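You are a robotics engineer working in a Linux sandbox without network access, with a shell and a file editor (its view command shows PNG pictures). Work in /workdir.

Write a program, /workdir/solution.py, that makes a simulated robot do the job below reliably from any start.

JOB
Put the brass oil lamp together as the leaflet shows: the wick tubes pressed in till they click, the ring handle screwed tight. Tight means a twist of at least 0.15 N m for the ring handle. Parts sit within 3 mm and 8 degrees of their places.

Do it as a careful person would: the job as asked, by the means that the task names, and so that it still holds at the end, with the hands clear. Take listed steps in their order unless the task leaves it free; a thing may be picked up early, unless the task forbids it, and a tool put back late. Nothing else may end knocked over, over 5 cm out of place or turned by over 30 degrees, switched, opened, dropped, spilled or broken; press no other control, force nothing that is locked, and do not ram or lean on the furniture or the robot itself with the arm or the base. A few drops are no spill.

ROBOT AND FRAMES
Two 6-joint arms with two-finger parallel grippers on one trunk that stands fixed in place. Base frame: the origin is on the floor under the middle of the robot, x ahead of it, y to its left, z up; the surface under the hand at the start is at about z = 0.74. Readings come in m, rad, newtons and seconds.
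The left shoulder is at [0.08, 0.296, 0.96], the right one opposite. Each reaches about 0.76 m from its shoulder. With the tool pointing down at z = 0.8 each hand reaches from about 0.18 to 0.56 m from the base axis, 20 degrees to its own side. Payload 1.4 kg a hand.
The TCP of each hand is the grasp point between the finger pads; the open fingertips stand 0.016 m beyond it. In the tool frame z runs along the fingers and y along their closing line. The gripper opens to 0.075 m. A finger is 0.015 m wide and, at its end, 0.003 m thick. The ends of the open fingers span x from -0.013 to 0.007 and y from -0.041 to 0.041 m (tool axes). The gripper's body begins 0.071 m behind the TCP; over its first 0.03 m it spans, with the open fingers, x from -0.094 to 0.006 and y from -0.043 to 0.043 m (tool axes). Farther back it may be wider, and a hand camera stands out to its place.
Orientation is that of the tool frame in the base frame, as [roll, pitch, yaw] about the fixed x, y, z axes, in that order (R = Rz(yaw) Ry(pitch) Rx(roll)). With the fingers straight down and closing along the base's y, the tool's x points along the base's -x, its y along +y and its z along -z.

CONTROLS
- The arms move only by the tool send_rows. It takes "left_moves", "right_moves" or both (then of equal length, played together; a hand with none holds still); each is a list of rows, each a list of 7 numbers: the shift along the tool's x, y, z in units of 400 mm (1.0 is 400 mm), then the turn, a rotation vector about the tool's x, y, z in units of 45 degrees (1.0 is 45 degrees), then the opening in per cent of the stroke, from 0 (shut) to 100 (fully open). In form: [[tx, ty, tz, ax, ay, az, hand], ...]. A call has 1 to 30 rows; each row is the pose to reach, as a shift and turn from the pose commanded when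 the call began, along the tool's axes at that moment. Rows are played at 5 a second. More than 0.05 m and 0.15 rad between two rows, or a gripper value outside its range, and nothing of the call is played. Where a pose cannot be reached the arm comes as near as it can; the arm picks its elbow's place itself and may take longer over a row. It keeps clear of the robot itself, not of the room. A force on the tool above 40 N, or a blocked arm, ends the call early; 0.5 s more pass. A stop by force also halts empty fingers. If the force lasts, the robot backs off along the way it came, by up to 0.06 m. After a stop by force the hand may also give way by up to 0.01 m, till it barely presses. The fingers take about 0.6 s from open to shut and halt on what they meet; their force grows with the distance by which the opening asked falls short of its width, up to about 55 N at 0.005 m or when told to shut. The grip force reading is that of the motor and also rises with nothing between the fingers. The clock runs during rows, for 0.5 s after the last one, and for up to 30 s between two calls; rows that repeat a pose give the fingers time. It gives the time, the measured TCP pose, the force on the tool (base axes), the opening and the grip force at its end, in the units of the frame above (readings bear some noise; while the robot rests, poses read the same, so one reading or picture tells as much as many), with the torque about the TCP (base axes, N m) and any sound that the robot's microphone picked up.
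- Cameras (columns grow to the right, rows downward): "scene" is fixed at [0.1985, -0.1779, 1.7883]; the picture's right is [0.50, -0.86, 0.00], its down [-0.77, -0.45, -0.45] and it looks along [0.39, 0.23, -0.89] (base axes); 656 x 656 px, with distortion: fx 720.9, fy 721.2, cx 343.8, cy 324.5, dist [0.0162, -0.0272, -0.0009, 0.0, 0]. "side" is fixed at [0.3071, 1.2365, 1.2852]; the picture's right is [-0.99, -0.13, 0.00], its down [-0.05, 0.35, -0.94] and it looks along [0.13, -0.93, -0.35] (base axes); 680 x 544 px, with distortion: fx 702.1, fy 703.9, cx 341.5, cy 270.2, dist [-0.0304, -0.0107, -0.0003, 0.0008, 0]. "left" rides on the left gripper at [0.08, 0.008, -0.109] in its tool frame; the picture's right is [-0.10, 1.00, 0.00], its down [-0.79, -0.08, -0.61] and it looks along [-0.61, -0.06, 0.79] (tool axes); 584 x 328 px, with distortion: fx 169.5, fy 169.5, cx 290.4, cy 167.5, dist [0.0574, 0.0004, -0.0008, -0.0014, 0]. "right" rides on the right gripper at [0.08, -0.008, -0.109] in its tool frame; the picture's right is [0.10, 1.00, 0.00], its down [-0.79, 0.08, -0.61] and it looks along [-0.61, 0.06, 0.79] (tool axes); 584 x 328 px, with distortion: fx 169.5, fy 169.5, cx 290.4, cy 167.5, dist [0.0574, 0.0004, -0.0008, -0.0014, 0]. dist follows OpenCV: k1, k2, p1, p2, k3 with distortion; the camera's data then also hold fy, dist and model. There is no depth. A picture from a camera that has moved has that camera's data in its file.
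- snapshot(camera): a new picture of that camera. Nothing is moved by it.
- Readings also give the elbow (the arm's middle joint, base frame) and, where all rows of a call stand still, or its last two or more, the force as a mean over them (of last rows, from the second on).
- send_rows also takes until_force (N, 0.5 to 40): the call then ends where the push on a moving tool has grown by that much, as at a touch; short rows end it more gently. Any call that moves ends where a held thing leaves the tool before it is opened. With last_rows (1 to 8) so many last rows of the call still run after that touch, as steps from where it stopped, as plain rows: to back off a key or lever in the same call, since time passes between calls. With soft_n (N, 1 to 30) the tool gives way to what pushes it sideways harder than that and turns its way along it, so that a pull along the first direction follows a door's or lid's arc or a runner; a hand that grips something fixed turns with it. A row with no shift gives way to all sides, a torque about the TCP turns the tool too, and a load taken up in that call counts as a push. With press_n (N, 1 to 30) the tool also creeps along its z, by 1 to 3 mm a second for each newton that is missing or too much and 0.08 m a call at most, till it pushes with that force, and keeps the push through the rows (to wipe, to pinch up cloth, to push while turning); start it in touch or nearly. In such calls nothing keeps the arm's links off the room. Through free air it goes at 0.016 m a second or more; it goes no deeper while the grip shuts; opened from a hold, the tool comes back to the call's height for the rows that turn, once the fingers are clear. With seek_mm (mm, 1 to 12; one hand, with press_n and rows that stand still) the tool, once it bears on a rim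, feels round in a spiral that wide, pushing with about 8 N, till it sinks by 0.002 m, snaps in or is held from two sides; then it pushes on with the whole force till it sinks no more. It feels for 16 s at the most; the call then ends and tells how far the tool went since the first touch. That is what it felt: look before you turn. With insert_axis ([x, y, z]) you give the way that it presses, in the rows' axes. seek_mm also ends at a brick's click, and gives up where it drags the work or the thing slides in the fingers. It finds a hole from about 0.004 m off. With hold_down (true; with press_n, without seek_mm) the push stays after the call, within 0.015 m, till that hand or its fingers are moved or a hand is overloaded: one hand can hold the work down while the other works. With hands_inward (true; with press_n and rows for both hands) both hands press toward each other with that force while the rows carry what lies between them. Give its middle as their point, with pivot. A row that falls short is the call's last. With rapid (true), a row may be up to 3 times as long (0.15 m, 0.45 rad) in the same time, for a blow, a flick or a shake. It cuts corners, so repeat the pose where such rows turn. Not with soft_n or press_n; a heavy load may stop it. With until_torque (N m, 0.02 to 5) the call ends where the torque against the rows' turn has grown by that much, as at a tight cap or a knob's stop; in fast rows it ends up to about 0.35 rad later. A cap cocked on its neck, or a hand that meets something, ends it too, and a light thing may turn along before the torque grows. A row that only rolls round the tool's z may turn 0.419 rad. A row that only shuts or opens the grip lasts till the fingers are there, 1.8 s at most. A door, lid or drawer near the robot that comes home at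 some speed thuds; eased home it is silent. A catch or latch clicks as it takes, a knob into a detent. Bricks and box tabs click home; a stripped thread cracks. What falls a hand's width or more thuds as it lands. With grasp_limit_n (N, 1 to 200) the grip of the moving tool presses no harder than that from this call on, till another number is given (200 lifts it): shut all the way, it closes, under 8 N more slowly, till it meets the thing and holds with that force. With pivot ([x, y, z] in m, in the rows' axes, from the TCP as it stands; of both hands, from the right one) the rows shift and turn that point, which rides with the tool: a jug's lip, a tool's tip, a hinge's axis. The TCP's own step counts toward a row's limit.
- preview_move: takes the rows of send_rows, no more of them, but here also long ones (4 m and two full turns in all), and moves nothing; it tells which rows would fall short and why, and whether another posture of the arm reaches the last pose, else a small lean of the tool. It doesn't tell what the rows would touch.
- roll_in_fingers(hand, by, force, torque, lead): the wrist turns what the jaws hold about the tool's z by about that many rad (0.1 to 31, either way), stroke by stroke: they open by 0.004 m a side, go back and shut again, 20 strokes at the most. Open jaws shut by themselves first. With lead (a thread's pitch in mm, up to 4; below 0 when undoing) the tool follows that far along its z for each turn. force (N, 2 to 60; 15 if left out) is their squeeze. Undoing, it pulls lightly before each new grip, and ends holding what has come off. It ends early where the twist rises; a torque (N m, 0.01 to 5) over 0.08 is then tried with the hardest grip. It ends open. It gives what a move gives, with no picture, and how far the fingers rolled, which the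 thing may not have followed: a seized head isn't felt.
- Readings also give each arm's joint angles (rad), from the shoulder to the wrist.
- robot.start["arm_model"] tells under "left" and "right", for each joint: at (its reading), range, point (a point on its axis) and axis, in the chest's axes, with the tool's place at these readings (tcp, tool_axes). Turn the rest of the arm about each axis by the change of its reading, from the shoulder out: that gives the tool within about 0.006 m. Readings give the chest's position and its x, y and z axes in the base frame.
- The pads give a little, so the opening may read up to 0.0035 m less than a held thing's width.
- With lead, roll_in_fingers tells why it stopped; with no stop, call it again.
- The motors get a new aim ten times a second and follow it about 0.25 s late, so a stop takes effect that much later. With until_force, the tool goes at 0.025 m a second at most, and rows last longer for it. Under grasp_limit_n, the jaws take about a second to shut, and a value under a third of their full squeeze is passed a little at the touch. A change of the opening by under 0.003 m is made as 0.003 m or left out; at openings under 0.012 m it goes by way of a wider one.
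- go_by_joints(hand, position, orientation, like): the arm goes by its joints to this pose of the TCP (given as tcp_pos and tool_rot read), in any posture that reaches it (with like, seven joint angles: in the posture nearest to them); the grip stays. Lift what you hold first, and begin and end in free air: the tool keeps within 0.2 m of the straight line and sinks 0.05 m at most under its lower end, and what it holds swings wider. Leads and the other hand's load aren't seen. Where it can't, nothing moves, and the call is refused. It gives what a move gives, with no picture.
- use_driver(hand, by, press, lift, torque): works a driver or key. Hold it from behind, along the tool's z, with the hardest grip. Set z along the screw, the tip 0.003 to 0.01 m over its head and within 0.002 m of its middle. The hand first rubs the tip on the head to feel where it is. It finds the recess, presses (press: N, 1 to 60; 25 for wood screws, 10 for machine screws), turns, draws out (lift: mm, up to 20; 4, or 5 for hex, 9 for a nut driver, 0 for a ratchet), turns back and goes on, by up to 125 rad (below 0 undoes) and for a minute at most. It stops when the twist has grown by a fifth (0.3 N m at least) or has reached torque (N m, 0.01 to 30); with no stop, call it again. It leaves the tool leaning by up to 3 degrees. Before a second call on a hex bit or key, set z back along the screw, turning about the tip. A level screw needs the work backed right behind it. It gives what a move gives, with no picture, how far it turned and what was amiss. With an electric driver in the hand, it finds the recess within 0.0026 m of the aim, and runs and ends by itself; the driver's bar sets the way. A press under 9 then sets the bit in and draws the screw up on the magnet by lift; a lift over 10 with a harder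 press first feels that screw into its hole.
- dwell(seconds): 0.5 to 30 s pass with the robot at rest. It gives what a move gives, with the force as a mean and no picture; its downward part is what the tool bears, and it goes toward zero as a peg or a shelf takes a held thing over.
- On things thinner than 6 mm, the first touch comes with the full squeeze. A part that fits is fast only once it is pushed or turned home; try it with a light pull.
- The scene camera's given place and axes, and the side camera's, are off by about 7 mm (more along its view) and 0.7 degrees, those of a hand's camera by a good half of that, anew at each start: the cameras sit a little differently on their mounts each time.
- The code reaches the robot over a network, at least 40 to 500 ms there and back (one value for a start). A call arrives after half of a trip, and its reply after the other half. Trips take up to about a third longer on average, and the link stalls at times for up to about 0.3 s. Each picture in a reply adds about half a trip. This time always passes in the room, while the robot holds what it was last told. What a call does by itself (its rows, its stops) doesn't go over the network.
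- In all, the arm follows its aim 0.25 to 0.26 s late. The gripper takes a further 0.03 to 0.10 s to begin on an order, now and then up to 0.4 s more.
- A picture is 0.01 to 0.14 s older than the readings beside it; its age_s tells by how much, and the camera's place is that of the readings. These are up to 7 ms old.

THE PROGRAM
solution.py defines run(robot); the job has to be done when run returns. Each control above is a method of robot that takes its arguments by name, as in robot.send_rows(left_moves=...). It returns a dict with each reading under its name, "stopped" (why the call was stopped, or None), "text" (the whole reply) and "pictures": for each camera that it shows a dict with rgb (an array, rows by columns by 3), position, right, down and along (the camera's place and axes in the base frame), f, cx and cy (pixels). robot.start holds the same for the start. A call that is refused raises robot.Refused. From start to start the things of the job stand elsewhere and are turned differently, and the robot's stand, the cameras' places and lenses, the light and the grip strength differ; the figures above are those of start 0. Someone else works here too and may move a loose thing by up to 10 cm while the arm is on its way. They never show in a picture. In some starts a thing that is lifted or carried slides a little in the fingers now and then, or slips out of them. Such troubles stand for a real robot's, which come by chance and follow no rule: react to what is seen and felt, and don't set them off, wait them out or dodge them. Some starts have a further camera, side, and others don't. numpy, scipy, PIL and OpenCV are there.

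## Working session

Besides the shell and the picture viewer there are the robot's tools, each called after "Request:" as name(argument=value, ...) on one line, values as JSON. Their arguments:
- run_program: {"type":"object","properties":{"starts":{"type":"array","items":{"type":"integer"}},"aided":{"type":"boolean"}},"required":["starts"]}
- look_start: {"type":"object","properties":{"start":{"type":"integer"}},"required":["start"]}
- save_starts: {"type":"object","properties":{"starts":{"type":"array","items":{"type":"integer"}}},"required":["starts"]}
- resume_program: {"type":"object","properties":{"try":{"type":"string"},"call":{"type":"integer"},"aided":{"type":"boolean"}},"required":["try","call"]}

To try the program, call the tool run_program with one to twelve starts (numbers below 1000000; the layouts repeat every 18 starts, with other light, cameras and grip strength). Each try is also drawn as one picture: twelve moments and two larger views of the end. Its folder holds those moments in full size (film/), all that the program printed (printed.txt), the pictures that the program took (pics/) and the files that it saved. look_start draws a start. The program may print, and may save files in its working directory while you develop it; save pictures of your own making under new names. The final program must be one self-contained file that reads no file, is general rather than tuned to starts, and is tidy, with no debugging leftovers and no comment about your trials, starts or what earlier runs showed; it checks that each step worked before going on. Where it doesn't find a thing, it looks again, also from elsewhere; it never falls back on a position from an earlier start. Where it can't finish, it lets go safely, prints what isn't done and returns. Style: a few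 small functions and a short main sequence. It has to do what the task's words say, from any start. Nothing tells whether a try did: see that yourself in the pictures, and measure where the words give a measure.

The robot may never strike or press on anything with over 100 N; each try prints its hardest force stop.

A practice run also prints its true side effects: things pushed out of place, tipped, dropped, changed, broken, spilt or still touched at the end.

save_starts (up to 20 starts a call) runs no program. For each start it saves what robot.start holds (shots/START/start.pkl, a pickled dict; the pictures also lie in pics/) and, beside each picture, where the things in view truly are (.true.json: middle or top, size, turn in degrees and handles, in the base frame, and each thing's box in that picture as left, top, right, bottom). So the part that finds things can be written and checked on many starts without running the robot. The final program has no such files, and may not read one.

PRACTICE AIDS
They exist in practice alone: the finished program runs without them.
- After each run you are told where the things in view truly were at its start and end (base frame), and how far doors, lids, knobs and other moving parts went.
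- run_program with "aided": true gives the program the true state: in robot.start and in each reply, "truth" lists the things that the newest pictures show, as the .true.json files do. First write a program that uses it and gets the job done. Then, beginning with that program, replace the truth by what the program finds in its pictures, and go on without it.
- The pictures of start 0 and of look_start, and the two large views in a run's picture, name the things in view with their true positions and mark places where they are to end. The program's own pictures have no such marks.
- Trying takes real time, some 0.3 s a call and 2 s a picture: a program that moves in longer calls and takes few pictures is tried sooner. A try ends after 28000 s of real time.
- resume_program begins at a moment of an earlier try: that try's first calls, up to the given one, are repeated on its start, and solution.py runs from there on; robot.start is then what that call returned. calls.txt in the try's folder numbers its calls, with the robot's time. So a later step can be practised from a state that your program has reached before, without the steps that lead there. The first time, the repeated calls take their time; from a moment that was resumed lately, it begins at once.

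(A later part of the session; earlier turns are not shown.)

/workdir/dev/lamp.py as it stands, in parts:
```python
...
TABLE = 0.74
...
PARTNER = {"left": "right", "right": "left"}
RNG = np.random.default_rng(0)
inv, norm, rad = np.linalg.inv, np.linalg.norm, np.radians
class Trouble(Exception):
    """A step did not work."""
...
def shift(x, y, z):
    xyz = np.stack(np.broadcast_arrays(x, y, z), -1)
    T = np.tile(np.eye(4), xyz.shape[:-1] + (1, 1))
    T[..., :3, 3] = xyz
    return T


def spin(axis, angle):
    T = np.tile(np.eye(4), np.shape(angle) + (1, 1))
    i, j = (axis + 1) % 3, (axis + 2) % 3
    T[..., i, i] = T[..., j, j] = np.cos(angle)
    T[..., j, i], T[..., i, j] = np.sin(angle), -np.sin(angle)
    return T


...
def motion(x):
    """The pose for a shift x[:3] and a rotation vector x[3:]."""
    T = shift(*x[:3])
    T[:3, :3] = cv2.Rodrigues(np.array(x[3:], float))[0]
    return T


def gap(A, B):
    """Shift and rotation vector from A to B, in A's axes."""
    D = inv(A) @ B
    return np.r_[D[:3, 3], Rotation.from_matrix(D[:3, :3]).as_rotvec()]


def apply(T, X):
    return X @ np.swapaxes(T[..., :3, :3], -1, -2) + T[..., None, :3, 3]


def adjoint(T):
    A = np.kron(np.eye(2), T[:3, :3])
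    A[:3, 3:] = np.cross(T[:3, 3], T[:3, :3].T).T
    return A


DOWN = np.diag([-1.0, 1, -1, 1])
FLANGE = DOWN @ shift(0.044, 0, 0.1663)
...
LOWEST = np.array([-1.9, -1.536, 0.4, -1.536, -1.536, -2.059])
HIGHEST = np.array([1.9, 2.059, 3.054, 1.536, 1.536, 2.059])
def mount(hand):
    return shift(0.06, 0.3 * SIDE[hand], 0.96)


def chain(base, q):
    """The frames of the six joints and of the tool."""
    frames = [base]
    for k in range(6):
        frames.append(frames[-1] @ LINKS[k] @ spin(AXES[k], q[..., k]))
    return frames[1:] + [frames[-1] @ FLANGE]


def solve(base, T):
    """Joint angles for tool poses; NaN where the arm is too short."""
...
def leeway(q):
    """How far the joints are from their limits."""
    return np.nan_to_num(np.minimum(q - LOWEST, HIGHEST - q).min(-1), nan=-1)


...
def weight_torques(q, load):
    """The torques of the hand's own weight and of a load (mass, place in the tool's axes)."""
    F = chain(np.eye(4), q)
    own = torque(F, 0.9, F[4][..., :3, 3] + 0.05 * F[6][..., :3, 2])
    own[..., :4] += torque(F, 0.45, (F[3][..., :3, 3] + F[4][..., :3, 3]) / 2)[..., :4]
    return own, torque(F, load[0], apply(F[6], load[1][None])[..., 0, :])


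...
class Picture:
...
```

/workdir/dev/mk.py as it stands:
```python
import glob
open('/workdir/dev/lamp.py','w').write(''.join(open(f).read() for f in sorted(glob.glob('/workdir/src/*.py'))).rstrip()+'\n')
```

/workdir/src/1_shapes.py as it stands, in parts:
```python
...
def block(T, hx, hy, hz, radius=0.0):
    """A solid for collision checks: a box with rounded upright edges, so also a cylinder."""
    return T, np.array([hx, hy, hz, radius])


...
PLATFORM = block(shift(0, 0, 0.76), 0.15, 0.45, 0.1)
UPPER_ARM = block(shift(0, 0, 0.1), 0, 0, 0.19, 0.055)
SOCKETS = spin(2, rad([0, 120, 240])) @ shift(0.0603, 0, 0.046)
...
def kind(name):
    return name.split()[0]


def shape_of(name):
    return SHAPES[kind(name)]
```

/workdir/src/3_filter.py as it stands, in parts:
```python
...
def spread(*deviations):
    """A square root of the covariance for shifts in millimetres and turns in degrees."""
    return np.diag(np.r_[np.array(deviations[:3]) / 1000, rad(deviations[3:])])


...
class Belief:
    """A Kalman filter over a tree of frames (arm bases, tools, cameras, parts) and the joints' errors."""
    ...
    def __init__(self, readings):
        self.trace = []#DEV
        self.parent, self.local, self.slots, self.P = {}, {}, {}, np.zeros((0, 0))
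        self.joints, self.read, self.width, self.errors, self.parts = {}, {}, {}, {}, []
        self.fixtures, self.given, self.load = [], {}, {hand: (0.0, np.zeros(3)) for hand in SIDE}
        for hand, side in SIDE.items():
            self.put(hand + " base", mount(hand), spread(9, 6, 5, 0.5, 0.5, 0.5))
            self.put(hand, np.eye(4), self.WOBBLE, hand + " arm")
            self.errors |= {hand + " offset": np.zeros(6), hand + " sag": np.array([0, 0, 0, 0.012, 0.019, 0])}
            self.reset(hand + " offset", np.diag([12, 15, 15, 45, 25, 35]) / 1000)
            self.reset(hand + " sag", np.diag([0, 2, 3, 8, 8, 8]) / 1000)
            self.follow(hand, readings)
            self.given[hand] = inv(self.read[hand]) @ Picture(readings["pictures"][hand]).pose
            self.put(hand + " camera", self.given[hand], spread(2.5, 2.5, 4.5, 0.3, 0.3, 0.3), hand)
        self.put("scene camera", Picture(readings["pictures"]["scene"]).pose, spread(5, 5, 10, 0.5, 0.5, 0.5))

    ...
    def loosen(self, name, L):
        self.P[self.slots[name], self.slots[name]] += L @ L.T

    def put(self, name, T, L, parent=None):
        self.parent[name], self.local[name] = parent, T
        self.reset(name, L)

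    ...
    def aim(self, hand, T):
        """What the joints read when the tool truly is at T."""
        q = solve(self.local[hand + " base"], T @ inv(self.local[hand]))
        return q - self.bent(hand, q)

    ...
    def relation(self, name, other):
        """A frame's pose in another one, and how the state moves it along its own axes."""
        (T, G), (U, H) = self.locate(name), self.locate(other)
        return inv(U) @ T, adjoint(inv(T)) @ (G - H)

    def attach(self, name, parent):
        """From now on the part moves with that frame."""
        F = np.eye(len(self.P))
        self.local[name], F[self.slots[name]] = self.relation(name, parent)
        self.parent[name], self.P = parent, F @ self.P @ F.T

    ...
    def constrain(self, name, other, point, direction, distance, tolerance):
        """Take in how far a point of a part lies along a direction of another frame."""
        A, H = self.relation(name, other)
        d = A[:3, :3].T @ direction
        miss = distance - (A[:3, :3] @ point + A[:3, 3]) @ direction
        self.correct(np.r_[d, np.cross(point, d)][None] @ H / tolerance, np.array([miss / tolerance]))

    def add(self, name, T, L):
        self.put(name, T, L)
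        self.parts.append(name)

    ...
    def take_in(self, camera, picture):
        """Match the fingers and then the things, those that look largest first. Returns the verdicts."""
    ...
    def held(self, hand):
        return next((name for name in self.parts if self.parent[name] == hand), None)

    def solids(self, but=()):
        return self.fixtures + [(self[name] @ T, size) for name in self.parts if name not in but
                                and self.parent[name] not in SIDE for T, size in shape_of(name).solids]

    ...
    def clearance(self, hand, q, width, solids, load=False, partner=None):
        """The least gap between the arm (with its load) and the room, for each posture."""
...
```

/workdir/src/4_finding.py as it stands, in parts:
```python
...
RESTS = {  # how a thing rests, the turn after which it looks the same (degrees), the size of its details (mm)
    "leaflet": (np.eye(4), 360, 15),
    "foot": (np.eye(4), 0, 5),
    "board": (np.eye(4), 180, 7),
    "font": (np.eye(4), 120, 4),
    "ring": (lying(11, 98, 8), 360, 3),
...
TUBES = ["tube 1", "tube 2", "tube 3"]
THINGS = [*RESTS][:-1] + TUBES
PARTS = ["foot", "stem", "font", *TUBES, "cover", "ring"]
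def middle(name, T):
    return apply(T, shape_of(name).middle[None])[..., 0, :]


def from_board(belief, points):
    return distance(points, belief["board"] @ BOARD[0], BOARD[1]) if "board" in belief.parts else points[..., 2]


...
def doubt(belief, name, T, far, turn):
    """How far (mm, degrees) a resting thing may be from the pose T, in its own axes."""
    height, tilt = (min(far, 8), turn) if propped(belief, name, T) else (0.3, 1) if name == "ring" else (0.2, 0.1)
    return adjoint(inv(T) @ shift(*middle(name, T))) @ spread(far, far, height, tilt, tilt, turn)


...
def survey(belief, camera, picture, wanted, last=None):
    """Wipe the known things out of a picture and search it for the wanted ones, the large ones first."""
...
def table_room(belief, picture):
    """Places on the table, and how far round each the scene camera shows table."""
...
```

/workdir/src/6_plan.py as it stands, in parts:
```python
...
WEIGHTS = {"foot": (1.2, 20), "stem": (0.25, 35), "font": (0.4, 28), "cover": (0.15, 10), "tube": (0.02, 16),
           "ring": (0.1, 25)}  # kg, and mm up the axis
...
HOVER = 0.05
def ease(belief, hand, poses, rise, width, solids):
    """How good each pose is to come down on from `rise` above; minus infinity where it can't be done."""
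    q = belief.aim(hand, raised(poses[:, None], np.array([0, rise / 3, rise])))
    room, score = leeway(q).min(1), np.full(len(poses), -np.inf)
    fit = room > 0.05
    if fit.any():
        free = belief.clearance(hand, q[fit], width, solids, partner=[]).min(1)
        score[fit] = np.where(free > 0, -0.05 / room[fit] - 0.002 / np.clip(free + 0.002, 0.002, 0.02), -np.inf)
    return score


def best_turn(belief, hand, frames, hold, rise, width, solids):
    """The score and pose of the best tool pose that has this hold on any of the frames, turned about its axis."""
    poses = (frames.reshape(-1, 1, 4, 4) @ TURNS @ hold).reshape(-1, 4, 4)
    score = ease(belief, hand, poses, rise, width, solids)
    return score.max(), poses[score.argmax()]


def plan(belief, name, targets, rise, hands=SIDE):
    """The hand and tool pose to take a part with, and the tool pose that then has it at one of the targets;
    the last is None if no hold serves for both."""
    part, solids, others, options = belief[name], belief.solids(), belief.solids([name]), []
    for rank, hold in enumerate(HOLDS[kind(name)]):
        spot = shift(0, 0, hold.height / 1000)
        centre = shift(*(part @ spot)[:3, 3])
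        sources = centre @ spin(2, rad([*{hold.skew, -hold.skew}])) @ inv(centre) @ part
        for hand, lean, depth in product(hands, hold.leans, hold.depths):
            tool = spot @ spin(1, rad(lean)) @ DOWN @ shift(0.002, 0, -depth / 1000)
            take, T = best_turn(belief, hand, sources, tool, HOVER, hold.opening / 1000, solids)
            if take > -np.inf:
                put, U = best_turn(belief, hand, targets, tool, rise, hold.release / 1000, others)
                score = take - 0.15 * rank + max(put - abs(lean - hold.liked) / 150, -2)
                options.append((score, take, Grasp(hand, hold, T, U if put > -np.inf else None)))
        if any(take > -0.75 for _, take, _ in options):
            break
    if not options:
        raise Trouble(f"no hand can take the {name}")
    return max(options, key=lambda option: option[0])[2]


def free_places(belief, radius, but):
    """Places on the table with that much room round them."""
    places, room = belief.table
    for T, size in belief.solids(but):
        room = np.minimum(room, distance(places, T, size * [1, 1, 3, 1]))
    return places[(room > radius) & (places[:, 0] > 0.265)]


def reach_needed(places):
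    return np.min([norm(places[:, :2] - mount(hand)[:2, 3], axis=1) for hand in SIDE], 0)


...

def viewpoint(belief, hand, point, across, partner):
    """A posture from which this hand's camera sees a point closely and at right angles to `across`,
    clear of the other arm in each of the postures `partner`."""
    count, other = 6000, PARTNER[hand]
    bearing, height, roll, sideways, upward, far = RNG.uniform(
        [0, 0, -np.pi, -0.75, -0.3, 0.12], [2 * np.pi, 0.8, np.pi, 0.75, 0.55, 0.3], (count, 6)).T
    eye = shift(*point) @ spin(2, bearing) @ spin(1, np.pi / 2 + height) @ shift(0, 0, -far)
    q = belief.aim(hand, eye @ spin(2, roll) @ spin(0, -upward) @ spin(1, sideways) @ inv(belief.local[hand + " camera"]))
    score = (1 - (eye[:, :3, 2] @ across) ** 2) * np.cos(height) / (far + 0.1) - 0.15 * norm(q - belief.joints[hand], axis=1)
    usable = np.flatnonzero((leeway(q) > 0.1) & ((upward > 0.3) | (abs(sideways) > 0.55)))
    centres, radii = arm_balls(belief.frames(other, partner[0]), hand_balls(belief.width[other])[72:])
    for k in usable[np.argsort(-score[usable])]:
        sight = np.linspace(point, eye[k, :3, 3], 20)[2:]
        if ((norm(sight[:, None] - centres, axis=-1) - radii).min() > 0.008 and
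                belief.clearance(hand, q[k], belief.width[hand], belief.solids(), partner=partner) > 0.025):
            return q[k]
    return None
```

```bash
cd /workdir; cat > src/5_arm.py <<'E'
# ---------------------------------------------------------------- moving and looking

def raised(T, height):
    return shift(0, 0, height) @ T


def between(q0, q1, step):
    return np.linspace(q0, q1, int(abs(q1 - q0).max() / step) + 2)[1:]


class Arm:
    STIFFNESS = np.array([80, 80, 80, 10, 10, 10])  # N m for each radian that a joint trails its command
    SLACK = np.array([5, 13, 7, 7, 7, 7]) / 1000  # how far friction lets each joint trail its command

    def __init__(self, robot, belief, hand):
        self.robot, self.belief, self.hand, self.reply = robot, belief, hand, robot.start
        self.sent, self.opening, self.trim = belief.read[hand], 0.075, np.zeros(6)
        self.held_width, self.taken_from = 0.0, None

    @property
    def joints(self):
        return solve(mount(self.hand), self.belief.read[self.hand])

    @property
    def pose(self):
        return self.belief[self.hand]

    def call(self, control, **arguments):
        self.reply = getattr(self.robot, control)(**arguments)
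        for hand in SIDE:
            self.belief.follow(hand, self.reply)
        name = self.belief.held(self.hand)
        if name and self.belief.width[self.hand] < 0.6 * self.held_width:
            self.belief.parts.remove(name)
            self.belief.load[self.hand] = 0.0, np.zeros(3)
            self.relax()
            raise Trouble(f"the {name} slipped out of the hand")
        return self.reply

    def look(self, camera=None):
        """Take a picture in. Returns for each thing whether it is where it was thought to be."""
        self.picture = Picture(self.call("snapshot", camera=camera or self.hand)["pictures"][camera or self.hand])
        return self.belief.take_in(camera or self.hand, self.picture)

    def command(self, postures):
        """The joint commands that hold these postures under the present load."""
        postures = np.array(postures)
        return postures - weight_torques(postures, self.belief.load[self.hand])[1] / self.STIFFNESS

    def goto(self, q):
        """Set the command outright."""
        T = chain(mount(self.hand), q)[6]
        try:
            done = not self.call("go_by_joints", hand=self.hand, position=T[:3, 3].tolist(),
                                 orientation=Rotation.from_matrix(T[:3, :3]).as_euler("xyz").tolist())["stopped"]
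        except self.robot.Refused:
            done = False
        self.sent = T if done else self.belief.read[self.hand]
        return done

    def relax(self):
        """Command the posture that the arm has, so that it pushes on nothing."""
        self.goto(self.command(self.joints))

    def play(self, poses, **options):
        """Send the tool through poses as the motors count them. Returns False if it was stopped."""
        for first in range(0, len(poses), 30):
            rows = [[*(gap(self.sent, T) / np.repeat([0.4, np.pi / 4], 3)).tolist(), self.opening / 0.075 * 100]
                    for T in poses[first:first + 30]]
            reply = self.call("send_rows", **{self.hand + "_moves": rows}, **options)
            if reply["stopped"] or "out of reach" in reply["text"]:
                self.relax()
                return False
            self.sent = poses[first:first + 30][-1]
        return True

    def follow(self, postures, step=0.04):
        """Go through postures in straight lines of the joints, at most `step` metres to a row."""
        way, heavy = [solve(mount(self.hand), self.sent)], self.belief.load[self.hand][0] > 0.7
        for q in self.command(postures):
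            fine = chain(mount(self.hand), np.linspace(way[-1], q, 9))[6]
            moves = norm([gap(A, B).reshape(2, 3) for A, B in zip(fine, fine[1:])], axis=2) * [1, 1 / 3]
            way += list(np.linspace(way[-1], q, int(8 * moves.max() / (0.06 if heavy else step)) + 2)[1:])
        if heavy:  # rows count the sag under a heavy load as a blocked arm
            return all(self.goto(q) for q in way[1:])
        return self.play(chain(mount(self.hand), np.array(way[1:]))[6])

    def grip(self, opening):
        self.opening = opening
        self.play([self.sent] * 3)
        return self.belief.width[self.hand]

    def route(self, goal, least_scatter):
        """Postures on a way to the goal that is clear of everything."""
        belief, start = self.belief, self.joints
        solids, width = belief.solids(), max(belief.width[self.hand], self.opening)
        ends = belief.clearance(self.hand, np.array([start, goal]), width, solids, True)
        for scatter in np.r_[least_scatter, np.repeat([0.25, 0.5, 0.8], 100)] if ends[1] > -0.004 else []:
            stops = np.linspace(start, goal, 4)
            stops[1:3] += scatter * (RNG.normal(size=6) + 0.6 * RNG.normal(size=(2, 6))) * [0.6, 0.7, 0.7, 1, 0.7, 0.6]
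            stops[1:3] = np.clip(stops[1:3], LOWEST + 0.02, HIGHEST - 0.02)
            way = np.vstack([between(a, b, 0.03) for a, b in zip(stops, stops[1:])])
            need = np.minimum(0.025, np.minimum(ends[0] - 0.002 + 0.04 * norm(way - start, axis=1),
                                                ends[1] - 0.002 + 0.04 * norm(way - goal, axis=1)))
            if all((belief.clearance(self.hand, way[k::3], width, solids, True) > need[k::3]).all() for k in range(3)):
                return stops[1:]
        raise Trouble(f"no clear way for the {self.hand} arm")

    def travel(self, goal):
        if leeway(goal) < 0 or not any(self.follow(self.route(goal, scatter)) for scatter in (0, 0.2, 0.4)):
            raise Trouble(f"the {self.hand} arm does not get where it should")

    def go_over(self, T, height):
        self.travel(self.belief.aim(self.hand, raised(T, height)))

    def park(self):
        side = SIDE[self.hand]
        goal = solve(mount(self.hand), shift(0.24, 0.44 * side, 1) @ spin(2, 0.5 * side) @ DOWN)
        if abs(goal - self.joints).max() > 0.1:
            self.travel(goal)

    def column(self, T, top, bottom=0.0):
        """Postures for an upright line over a pose."""
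        q = self.belief.aim(self.hand, raised(T, np.linspace(top, bottom, int(abs(top - bottom) / 0.012) + 2)))
        if leeway(q).min() < 0:
            raise Trouble(f"the {self.hand} arm does not reach")
        return q

    def approach(self, T, height, tolerance, point=np.zeros(3)):
        """Come down on a pose from that height, again and again till `point` of the tool is near enough.
        Each joint starts from beyond its slack, so that it ends the same way each time."""
        for attempt in range(4):
            way = self.column(T, height)
            heading = np.where(way[-1] > way[0], 1, -1)
            lead = heading * np.clip(3 * self.SLACK - abs(way[-1] - way[0]), 0, 1)
            back = list(way[::-3] + self.trim) if self.pose[2, 3] < T[2, 3] + height / 2 else []
            way = way + self.trim + heading * self.SLACK
            if not self.follow(back + [way[0] - lead - heading * self.SLACK] * 2 + list(way)):
                raise Trouble("the hand met something")
            self.trim += 0.85 * (self.belief.aim(self.hand, T) - self.joints)
            miss = (apply(self.pose, point[None]) - apply(T, point[None]))[0]
            print("   miss", (miss * 1000).round(1), (self.trim * 1000).round(0), file=open("pics.txt", "a"))#DEV
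            if miss[2] > 0.015:
                self.trim *= 0
                raise Trouble("the hand came down on something")
            if norm(miss[:2]) < tolerance * (1 + attempt / 4) and abs(miss[2]) < max(tolerance, 0.002):
                break

    def slide(self, T, step=0.01):
        """Move the tool along an upright line to T."""
        way = self.column(T, self.pose[2, 3] - T[2, 3])
        return self.follow(way[1:] + self.trim + np.clip(way[-1] - way[0], -self.SLACK, self.SLACK), step)

    def rise(self, height):
        """Go straight up by that much, or as far as the arm reaches."""
        heights = np.arange(0, height + 0.001, 0.005)
        within = np.cumprod(leeway(self.belief.aim(self.hand, raised(self.pose, heights))) > 0.01).sum()
        if within > 1:
            self.slide(raised(self.pose, heights[within - 1]), 0.02)

    def roll(self, angle, step, **options):
        """Turn the last joint alone."""
        q = solve(mount(self.hand), self.sent)
        return self.play(chain(mount(self.hand), between(q, q + angle * np.eye(6)[5], step))[6], **options)
E
python - <<'E'
p='/workdir/src/6_plan.py';s=open(p).read()
a=s.index("def reach_needed");b=s.index("def viewpoint")
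s=s[:a]+'''def screwing_pose(place, turn):
    """The tool over a lamp that stands there: the last joint's axis is the lamp's, the fingers flank the loop."""
    return shift(place[..., 0], place[..., 1], TABLE + 0.215) @ spin(2, turn) @ DOWN @ shift(FLANGE[0, 3] * -1, 0, 0)


def screwing_leeway(belief, hand, places):
    x, y = (places[..., k] - mount(hand)[k, 3] for k in (0, 1))
    return leeway(belief.aim(hand, raised(screwing_pose(places, np.arctan2(y, x)), 0.015)))


def elbow_room(belief, name, places):
    """How much farther a part lies from each place than the hands need with the lamp standing there."""
    return norm((places - middle(name, belief[name]))[..., :2], axis=-1) - (0.145 if name == "font" else 0.115)


def choose_spot(belief):
    """Where to build the lamp: between the arms, near enough to screw from above, with few parts in the way."""
    places = free_places(belief, 0.08, PARTS)
    room = np.maximum(*(screwing_leeway(belief, hand, places) for hand in SIDE))
    if not (room > 0.08).any():
        raise Trouble("no room for the lamp")
    cost = np.interp(room, [0.07, 0.08, 0.17], [99, 0.5, 0]) + 40 * places[:, 1] ** 2 + 3 * abs(places[:, 0] - 0.33)
    for name in {*PARTS[1:]} & {*belief.parts}:
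        cost += np.interp(elbow_room(belief, name, places), [-0.001, 0, 0.03], [0.9, 0.3, 0])
    return places[cost.argmin()]


def choose_aside(belief, hand, name, before, opening):
    """A tool pose that lays the held part down as it lay before, but in easy reach and out of the lamp's way."""
    places = free_places(belief, 0.035 + {"foot": 0.057, "font": 0.07}.get(name, 0.03), [name])
    places = np.r_[[middle(name, before)], RNG.choice(places, 3000)]
    lowest = apply(before, shape_of(name).points)[:, 2].min()
    rest = shift(*-middle(name, before)[:2], TABLE - lowest) @ before @ inv(belief.local[name])
    poses = shift(*places[:, :2].T, 0) @ spin(2, np.r_[0, RNG.uniform(0, 2 * np.pi, 3000)]) @ rest
    poses[0] = before @ inv(belief.local[name])
    reach = np.min([norm(places[:, :2] - mount(other)[:2, 3], axis=1) for other in SIDE], 0)
    score = (ease(belief, hand, raised(poses, 0.004), HOVER, opening, belief.solids()) - 3 * abs(reach - 0.36)
             - np.interp(norm((places - belief.spot)[:, :2], axis=1), [0.15, 0.18, 0.5], [2, 0, 0.3]))
    return poses[score.argmax()]


'''+s[b:]
s=s.replace("FLANGE[0, 3] * -1","-FLANGE[0, 3]")
s=s.replace('''        score[fit] = np.where(free > 0, -0.05 / room[fit] - 0.002 / np.clip(free + 0.002, 0.002, 0.02), -np.inf)
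    return score
''','''        score[fit] = np.where(free > 0, -0.05 / room[fit] - 0.002 / np.clip(free + 0.002, 0.002, 0.02), -np.inf)
    return score - 0.02 * np.nan_to_num(norm(q[:, 2] - belief.joints[hand], axis=1))
''').replace("take > -0.75 for","take > -0.8 for")
open(p,'w').write(s)
p='/workdir/src/3_filter.py';s=open(p).read()
s=s.replace('''        self.fixtures, self.given, self.load = [], {}, {hand: (0.0, np.zeros(3)) for hand in SIDE}
''','''        self.given, self.load = {}, {hand: (0.0, np.zeros(3)) for hand in SIDE}
        self.unknown, self.table, self.spot = [UNSEEN], None, None
''').replace("return self.fixtures + [","return self.unknown + [")
s=s.replace('''    def add(self, name, T, L):
        self.put(name, T, L)
''','''    def add(self, name, T, L):
        self.put(name, T, L)
''')
open(p,'w').write(s)
p='/workdir/src/1_shapes.py';s=open(p).read()
s=s.replace("UPPER_ARM =","UNSEEN = block(shift(0.6, 0, TABLE + 0.1), 0.42, 0.8, 0.1)  # where parts may be till they are found\nUPPER_ARM =")
open(p,'w').write(s)
E
cat > src/7_job.py <<'E'
# ---------------------------------------------------------------- the steps of the job

ROD = 0.194
SEATS = {"stem": 0.035, "font": 0.105, "cover": 0.161, "ring": 0.191}  # heights on the foot; the ring's before screwing


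def overview(belief, arms):
    """Find all things: with the scene camera, and what that does not show with the hands' cameras."""
    for arm in arms.values():
        arm.park()
    loose = [name for name in PARTS if name in belief.parts and belief.parent[name] is None]
    for name in loose:
        belief.loosen(name, doubt(belief, name, belief[name], 3, 3))
    verdicts = arm.look("scene")
    for name in loose:
        if verdicts.get(name) is False:
            belief.parts.remove(name)
    survey(belief, "scene", arm.picture, THINGS)
    belief.table = belief.table or table_room(belief, arm.picture)
    for arm in arms.values():
        arm.look()
    for bearing, hand in product((-0.7, 0, -0.35, 0.4), SIDE):
        if not {*PARTS} <= {*belief.parts}:
            arms[hand].travel(np.array([bearing * SIDE[hand], 0.35, 1.15, 1.2, 0, 0]))
            arms[hand].look()
            survey(belief, hand, arms[hand].picture, THINGS)
            arms[hand].park()
    belief.unknown = []


def hover(arms, grasp):
    arms[PARTNER[grasp.hand]].park()
    arm = arms[grasp.hand]
    arm.opening = grasp.hold.opening / 1000
    arm.go_over(grasp.take, HOVER)
    return arm


def take(belief, arms, name, targets, rise):
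    """Look closely at a part and pick it up, if it can be so that it can come down on one of the targets."""
    if name not in belief.parts:
        raise Trouble(f"the {name} is not found")
    arm, last = hover(arms, plan(belief, name, targets, rise)), belief[name]
    belief.parts.remove(name)
    arm.look()
    survey(belief, arm.hand, arm.picture, [name], last)
    if name not in belief.parts:
        raise Trouble(f"the {name} is not where it was seen")
    grasp = plan(belief, name, targets, rise)
    arm, tool = hover(arms, grasp), inv(belief[name]) @ grasp.take
    for attempt in range(3):
        if arm.look().get(name) is False:
            raise Trouble(f"the {name} has moved")
        if attempt == 2 or norm(gap(arm.pose, belief[name] @ tool)[:3]) < 0.003:
            break
        arm.approach(belief[name] @ tool, 0.04, 0.002)
    width = arm.grip(0)
    if abs(width - grasp.hold.width / 1000) > 0.004:
        arm.grip(grasp.hold.opening / 1000)
        raise Trouble(f"the fingers did not get the {name}")
    lift(belief, arm, name, grasp.hold)
    return arm, grasp


def lift(belief, arm, name, hold):
    """Take in that the fingers have turned a part flat between them and bear it, and lift it."""
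    belief.attach(name, arm.hand)
    axis = belief.local[name][:3, 2]
    belief.local[name] = motion(np.r_[0, 0, 0, np.cross([0, 1, 0], axis) * axis[1]]) @ belief.local[name]
    belief.loosen(name, adjoint(inv(belief.local[name])) @ spread(0.7, 3, 0.7, 3, 3, 3) * (1 + hold.skew / 10))
    for z in (-20, 20):
        belief.constrain(name, arm.hand, np.array([0, 0, hold.height + z]) / 1000, np.array([0, 1, 0]), 0, 0.0004)
    mass, centre = WEIGHTS[kind(name)]
    arm.held_width, arm.taken_from, T = belief.width[arm.hand], belief[name], arm.pose
    belief.load[arm.hand] = mass, apply(belief.local[name], np.array([[0, 0, centre / 1000]]))[0]
    arm.slide(raised(T, HOVER))
    arm.look()


def let_go(belief, arm, name, parent, opening, rise):
    """Hand the weight over, open the fingers and lift them away."""
    q, (mass, centre) = arm.joints, belief.load[arm.hand]
    for share in (0.5, 0):
        belief.load[arm.hand] = share * mass, centre
        arm.goto(arm.command(q))
    arm.trim *= 0
    arm.relax()
    belief.attach(name, parent)
    arm.grip(opening)
    arm.rise(rise)


def set_down(belief, arm, name, T, opening):
    """Bring the tool to a pose at which the held part rests on the table, and leave it there."""
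    part = T @ belief.local[name]
    arm.go_over(T, HOVER)
    belief.loosen(name, sliding(belief, name))
    arm.look()
    part = T @ belief.local[name]
    T = raised(T, TABLE - apply(part, shape_of(name).points)[:, 2].min())
    arm.approach(raised(T, 0.015), 0.03, 0.008)
    arm.slide(raised(T, -0.003))
    let_go(belief, arm, name, None, opening, HOVER)
    T = settled(name, belief[name])
    belief.put(name, T, doubt(belief, name, T, 8, 8))
    if arm.look().get(name) is False:
        raise Trouble(f"the {name} did not stay where it was put")


def set_aside(belief, arm, name):
    opening = min(arm.held_width + 0.02, 0.075)
    set_down(belief, arm, name, choose_aside(belief, arm.hand, name, arm.taken_from, opening), opening)


def bring(belief, arms, name, targets, rise):
    """Pick a part up so that it can come down on one of the targets, by way of a nearer place if need be."""
    for _ in range(3):
        arm, grasp = take(belief, arms, name, targets, rise)
        if grasp.put is not None:
            return arm, grasp
        set_aside(belief, arm, name)
    raise Trouble(f"no hold brings the {name} to its place")


def tool_for(belief, name, part, like):
    """The tool's pose that has the held part at `part`, turned about its axis so as to be nearest to `like`."""
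    poses = part @ spin(2, rad(np.arange(360))) @ inv(belief.local[name])
    return poses[(poses[:, :3, :3] * like[:3, :3]).sum((1, 2)).argmax()]


def stand_foot(belief, arms):
    """Clear a spot that both hands reach, and stand the foot there."""
    belief.spot = choose_spot(belief)
    for name in PARTS[1:]:
        if name in belief.parts and elbow_room(belief, name, belief.spot) < 0:
            set_aside(belief, take(belief, arms, name, belief[name], HOVER)[0], name)
    if "foot" not in belief.parts or norm(belief["foot"][:3, 3] - belief.spot) > 0.02:
        arm, grasp = bring(belief, arms, "foot", shift(*belief.spot), HOVER)
        set_down(belief, arm, "foot", tool_for(belief, "foot", shift(*belief.spot), grasp.put), grasp.hold.release / 1000)
    belief.spot = belief["foot"][:3, 3]
    if max(screwing_leeway(belief, hand, belief.spot) for hand in SIDE) < 0.04:
        raise Trouble("the foot stands out of reach")


def sliding(belief, name):
    """How a part may have moved: a held one in the pads, another one round its axis and a little aside."""
    if belief.parent[name] in SIDE:
        return adjoint(inv(belief.local[name])) @ spread(1, 0.2, 1, 0.3, 2, 0.3) + spread(0, 0, 0, 0, 0, 2)
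    return spread(1, 1, 0.1, 0.1, 0.1, 0.1) if name == "foot" else spread(0.2, 0.2, 0.2, 0.2, 0.2, 2)


def confirm(belief, watchers, names):
    """Look till these parts are seen, each time allowing that they have moved more. Returns those that aren't."""
    for allowance in (0.5, 3, 8):
        for name in names:
            belief.loosen(name, allowance * sliding(belief, name))
        verdicts = [arm.look() for arm in watchers]
        names = [name for name in names if False in (seen := [verdict.get(name) for verdict in verdicts])
                 and True not in seen]
        if not names:
            break
    return names


def seats(belief, name):
    """What a part goes onto, its free poses there, and how far it slides down to them."""
    if name not in TUBES:
        return "foot", shift(0, 0, [SEATS[name]]), ROD - SEATS[name]
    taken = [belief.local[tube][:3, 3] for tube in TUBES if mounted(belief, tube)]
    free = [socket for socket in SOCKETS if all(norm(socket[:3, 3] - place) > 0.03 for place in taken)]
    return "font", free @ shift(0, 0, -0.01), 0.01


def mounted(belief, name):
    return name in belief.parts and belief.parent[name] in PARTS


def watch(belief, arms, arm, point, T, rise):
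    """Bring the free hand's camera to where it sees what the working hand's camera can't judge."""
    helper, across = arms[PARTNER[arm.hand]], np.cross(T[:3, 1], [0, 0, 1])
    helper.opening = 0
    posture = viewpoint(belief, helper.hand, point, across / norm(across), arm.column(T, rise)[::3])
    if posture is not None:
        helper.travel(posture)
    return [arm, helper]


def fit(belief, arms, name):
    """Take a part, lead it onto the rod or into a socket, slide it down and leave it there."""
    if mounted(belief, name):
        return
    parent, poses, depth = seats(belief, name)
    arm, grasp = bring(belief, arms, name, belief[parent] @ poses, depth + 0.03)
    seat = min(poses, key=lambda seat: norm((belief[parent] @ seat - grasp.put)[:3, 3]))

    def goal(height):
        return raised(tool_for(belief, name, belief[parent] @ seat, grasp.put), height)

    def offset():
        return (inv(seat) @ belief.relation(name, parent)[0])[:3, 3]

    arm.go_over(goal(depth), 0.03)
    watchers = watch(belief, arms, arm, (belief[parent] @ seat @ shift(0, 0, depth))[:3, 3], goal(0), depth + 0.02)
    belief.loosen(name, sliding(belief, name))
    for attempt in range(9):
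        if confirm(belief, watchers, [name, parent]):
            raise Trouble(f"the {name} or the {parent} is not where it should be")
        if attempt and (norm(offset()[:2]) < 0.001 or attempt % 3 == 0) and offset()[2] < depth + 0.01:
            arm.slide(goal(max(depth - 0.012, -0.006)), 0.004)
            confirm(belief, watchers[1:], [name])
            print("   entered", offset() * 1000, depth, file=open("pics.txt", "a"))#DEV
            if offset()[2] < max(depth - 0.004, 0.4 * depth) and norm(offset()[:2]) < 0.003:
                break
            arm.slide(goal(depth + 0.02))
        else:
            arm.approach(goal(depth + 0.005), 0.025, 0.0008, belief.local[name][:3, 3])
    else:
        arm.rise(0.03)
        raise Trouble(f"the {name} does not go on")
    for height in np.arange(-0.006, offset()[2] - 0.007, 0.03)[::-1]:
        arm.slide(goal(height), 0.008)
        if offset()[2] > height + 0.015:
            arm.slide(goal(depth + 0.02))
            raise Trouble(f"the {name} sticks")
    let_go(belief, arm, name, parent, grasp.hold.release / 1000, depth + 0.03)
    turn = gap(seat, belief.local[name])[5]
    belief.put(name, seat @ spin(2, turn), spread(0.4, 0.4, 3, 0.7, 0.7, 6), parent)
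    if confirm(belief, watchers, [name]) or offset()[2] > 0.004:
        belief.parts.remove(name)
        raise Trouble(f"the {name} does not sit in its place")
    print("   seated", offset() * 1000, file=open("pics.txt", "a"))#DEV
    belief.constrain(name, parent, np.zeros(3), np.array([0, 0, 1]), seat[2, 3], 0.0004)


def press(belief, arms, name):
    """Push on a tube's wick with the shut fingers, harder and harder. Returns whether it clicked."""
    tools = [shift(0, 0, 0.038) @ spin(1, rad(lean)) @ DOWN @ shift(0, 0, -0.016) for lean in (-10, -25)]
    options = [(*best_turn(belief, hand, belief[name], tool, 0.03, 0, belief.solids([name])), hand, k)
               for hand in SIDE for k, tool in enumerate(tools)]
    score, T, hand, _ = max(options, key=lambda option: option[0] - 0.3 * option[3])
    if score == -np.inf:
        raise Trouble(f"no hand can press the {name}")
    arm, tool, tip = arms[hand], inv(belief[name]) @ T, np.array([0, 0, 0.016])
    arms[PARTNER[hand]].park()
    arm.opening = 0
    arm.go_over(T, 0.03)
    for _ in range(2):
        if confirm(belief, [arm], ["font"]):
            raise Trouble("the font is not where it should be")
        arm.approach(raised(belief[name] @ tool, 0.005), 0.025, 0.001, tip)
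    arm.slide(raised(belief[name] @ tool, -0.002), 0.004)
    touch, posture, clicked = solve(mount(hand), arm.sent), arm.joints, False
    for force in range(4, 23, 3):
        push = weight_torques(posture, (force / 9.81, tip))[1] / arm.STIFFNESS
        arm.play([chain(mount(hand), touch + push)[6]] * 3)
        if clicked or arm.pose[2, 3] < T[2, 3] - 0.012:
            break
        clicked = "snap" in arm.reply["text"] or "click" in arm.reply["text"]
    arm.follow([touch], 0.01)
    arm.rise(0.03)
    return clicked


def plug(belief, arms, name):
    fit(belief, arms, name)
    if not press(belief, arms, name):
        raise Trouble(f"the {name} did not click")


def tighten(arm):
    """Turn on in small steps. Returns whether the twist has become far more than the 0.15 N m asked for."""
    for _ in range(12):
        arm.roll(-0.02, 0.05)
        if (twist := arm.reply[arm.hand + "_moment"][2]) > 0.38:
            break
    print("   twist", twist, file=open("pics.txt", "a"))#DEV
    return twist > 0.27


def screw(belief, arms, name):
    """Stand the ring on the rod and turn it home by half turns, its loop flat between the fingers."""
    fit(belief, arms, name)
    arm = arms[max(SIDE, key=lambda hand: screwing_leeway(belief, hand, belief["foot"][:3, 3]))]
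    arms[PARTNER[arm.hand]].park()
    turn = np.arctan2(*belief[name][1::-1, 0])
    rolls = belief.aim(arm.hand, screwing_pose(belief["foot"][:3, 3], turn + np.array([0, np.pi])))[:, 5]
    turn += np.pi * np.argmin(abs(rolls - 0.35))
    arm.opening = 0.075
    arm.go_over(screwing_pose(belief["foot"][:3, 3], turn), 0.015)
    for _ in range(2):
        if confirm(belief, [arm], ["foot"]):
            raise Trouble("the foot is not where it should be")
        arm.approach(screwing_pose(belief["foot"][:3, 3], turn), 0.015, 0.001, FLANGE[:3, 3] * [1, 0, 0])
    for stroke in range(14):
        if not 0.003 < arm.grip(0) < 0.011:
            arm.grip(0.075)
            raise Trouble("the fingers did not get the ring's loop")
        tight = not arm.roll(min(-1.45 - arm.joints[5], 0), 0.07, until_torque=0.12) and tighten(arm)
        turn = np.arctan2(*(inv(belief["foot"]) @ arm.pose)[1::-1, 0])
        belief.put(name, shift(0, 0, 0.186) @ spin(2, turn), spread(0.4, 0.4, 3, 0.7, 0.7, 4), "foot")
        if tight:
            break
        arm.grip(0.075)
        arm.roll(np.pi * (arm.joints[5] < -1.2), 0.14)
    arm.relax()
    arm.grip(0.075)
    arm.rise(0.04)
    confirm(belief, [arm], [name])
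    print("   strokes", stroke, belief.local[name][:3, 3], file=open("pics.txt", "a"))#DEV
    if not tight:
        raise Trouble("the ring does not get tight")


def clear_hands(belief, arms):
    """Lay down what a hand holds, and take both hands out of the way."""
    for arm in arms.values():
        if name := belief.held(arm.hand):
            set_aside(belief, arm, name)
        elif arm.pose[2, 3] < TABLE + 0.1:
            arm.rise(HOVER)
    for arm in arms.values():
        arm.park()


def persist(belief, arms, step, *names):
    """Do a step; after a mishap, look at everything again and start it anew. Returns whether it is done."""
    for attempt in range(5):
        try:
            if attempt or belief.table is None:
                clear_hands(belief, arms)
                overview(belief, arms)
            step(belief, arms, *names)
            return True
        except Trouble as trouble:
            print(trouble)
    return False


def run(robot):
    belief = Belief(robot.start)
    arms = {hand: Arm(robot, belief, hand) for hand in SIDE}
    steps = [(stand_foot,), (fit, "stem"), (fit, "font"), *((plug, tube) for tube in TUBES), (fit, "cover"),
             (screw, "ring")]
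    while steps and persist(belief, arms, *steps[0]):
        steps.pop(0)
    persist(belief, arms, clear_hands)
    print("Not done:", ", ".join(step[1] if step[1:] else "foot" for step in steps)) if steps else print("Done.")
E
python - <<'E'
p='/workdir/src/4_finding.py';s=open(p).read()
s=s.replace('''def from_board(''','''def settled(name, T):
    """The resting pose on the table that a part takes when it is let go at T."""
    rest = RESTS[kind(name)][0]
    x, y = T[:2, 0] if name == "font" else [-T[1, 2], T[0, 2]] if rest[2, 2] < 0.5 else (1, 0)
    turned = spin(2, np.arctan2(y, x)) @ rest
    return shift(*(middle(name, T) - middle(name, turned))[:2], TABLE) @ turned


def from_board(''')
open(p,'w').write(s)
p='/workdir/src/7_job.py';s=open(p).read()
s=s.replace('''    part = T @ belief.local[name]
    arm.go_over(T, HOVER)''','''    arm.go_over(T, HOVER)''')
open(p,'w').write(s)
E
python dev/mk.py; python - <<'E'
import sys;sys.path.insert(0,'/workdir/dev')
from dbg import *
print(FLANGE)
for n in('tube 1','ring'):
    T=shift(.3,.1,TABLE)@spin(2,1.)@RESTS[kind(n)][0];print(np.allclose(settled(n,T),T))
for b in(-.7,0,.4):
    T=chain(mount('left'),np.array([b,0.35,1.15,1.2,0,0]))[6];print(T[:3,3],T[:3,2],(T@[.08,0,-.109,1])[:3],T[:3,:3]@[-.61,0,.79])
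print(screwing_pose(np.array([.3,.1,0]),0.)@[*(FLANGE[:3,3]*[1,0,0]),1])
E
```

```text
[[-1.      0.      0.     -0.044 ]
 [ 0.      1.      0.      0.    ]
 [ 0.      0.     -1.     -0.1663]
 [ 0.      0.      0.      1.    ]]
True
True
[0.3763 0.0336 1.0491] [ 0.3269 -0.2753 -0.9041] [0.2854 0.1102 1.1135] [ 0.68   -0.5728 -0.4535]
[0.4736 0.3    1.0491] [ 0.4274  0.     -0.9041] [0.3547 0.3    1.1135] [ 0.8891  0.     -0.4535]
[0.4409 0.4611 1.0491] [ 0.3936  0.1664 -0.9041] [0.3314 0.4148 1.1135] [ 0.8189  0.3462 -0.4535]
[0.3   0.1   0.955 1.   ]
```

```bash
cd /workdir && ls && wc -l src/*.py
```

```text
dev
pics
runs
shots
solution.py
src
start0
tmp
  126 src/0_geometry.py
  149 src/1_shapes.py
  191 src/2_vision.py
  199 src/3_filter.py
  139 src/4_finding.py
  164 src/5_arm.py
  129 src/6_plan.py
  346 src/7_job.py
 1443 total
```

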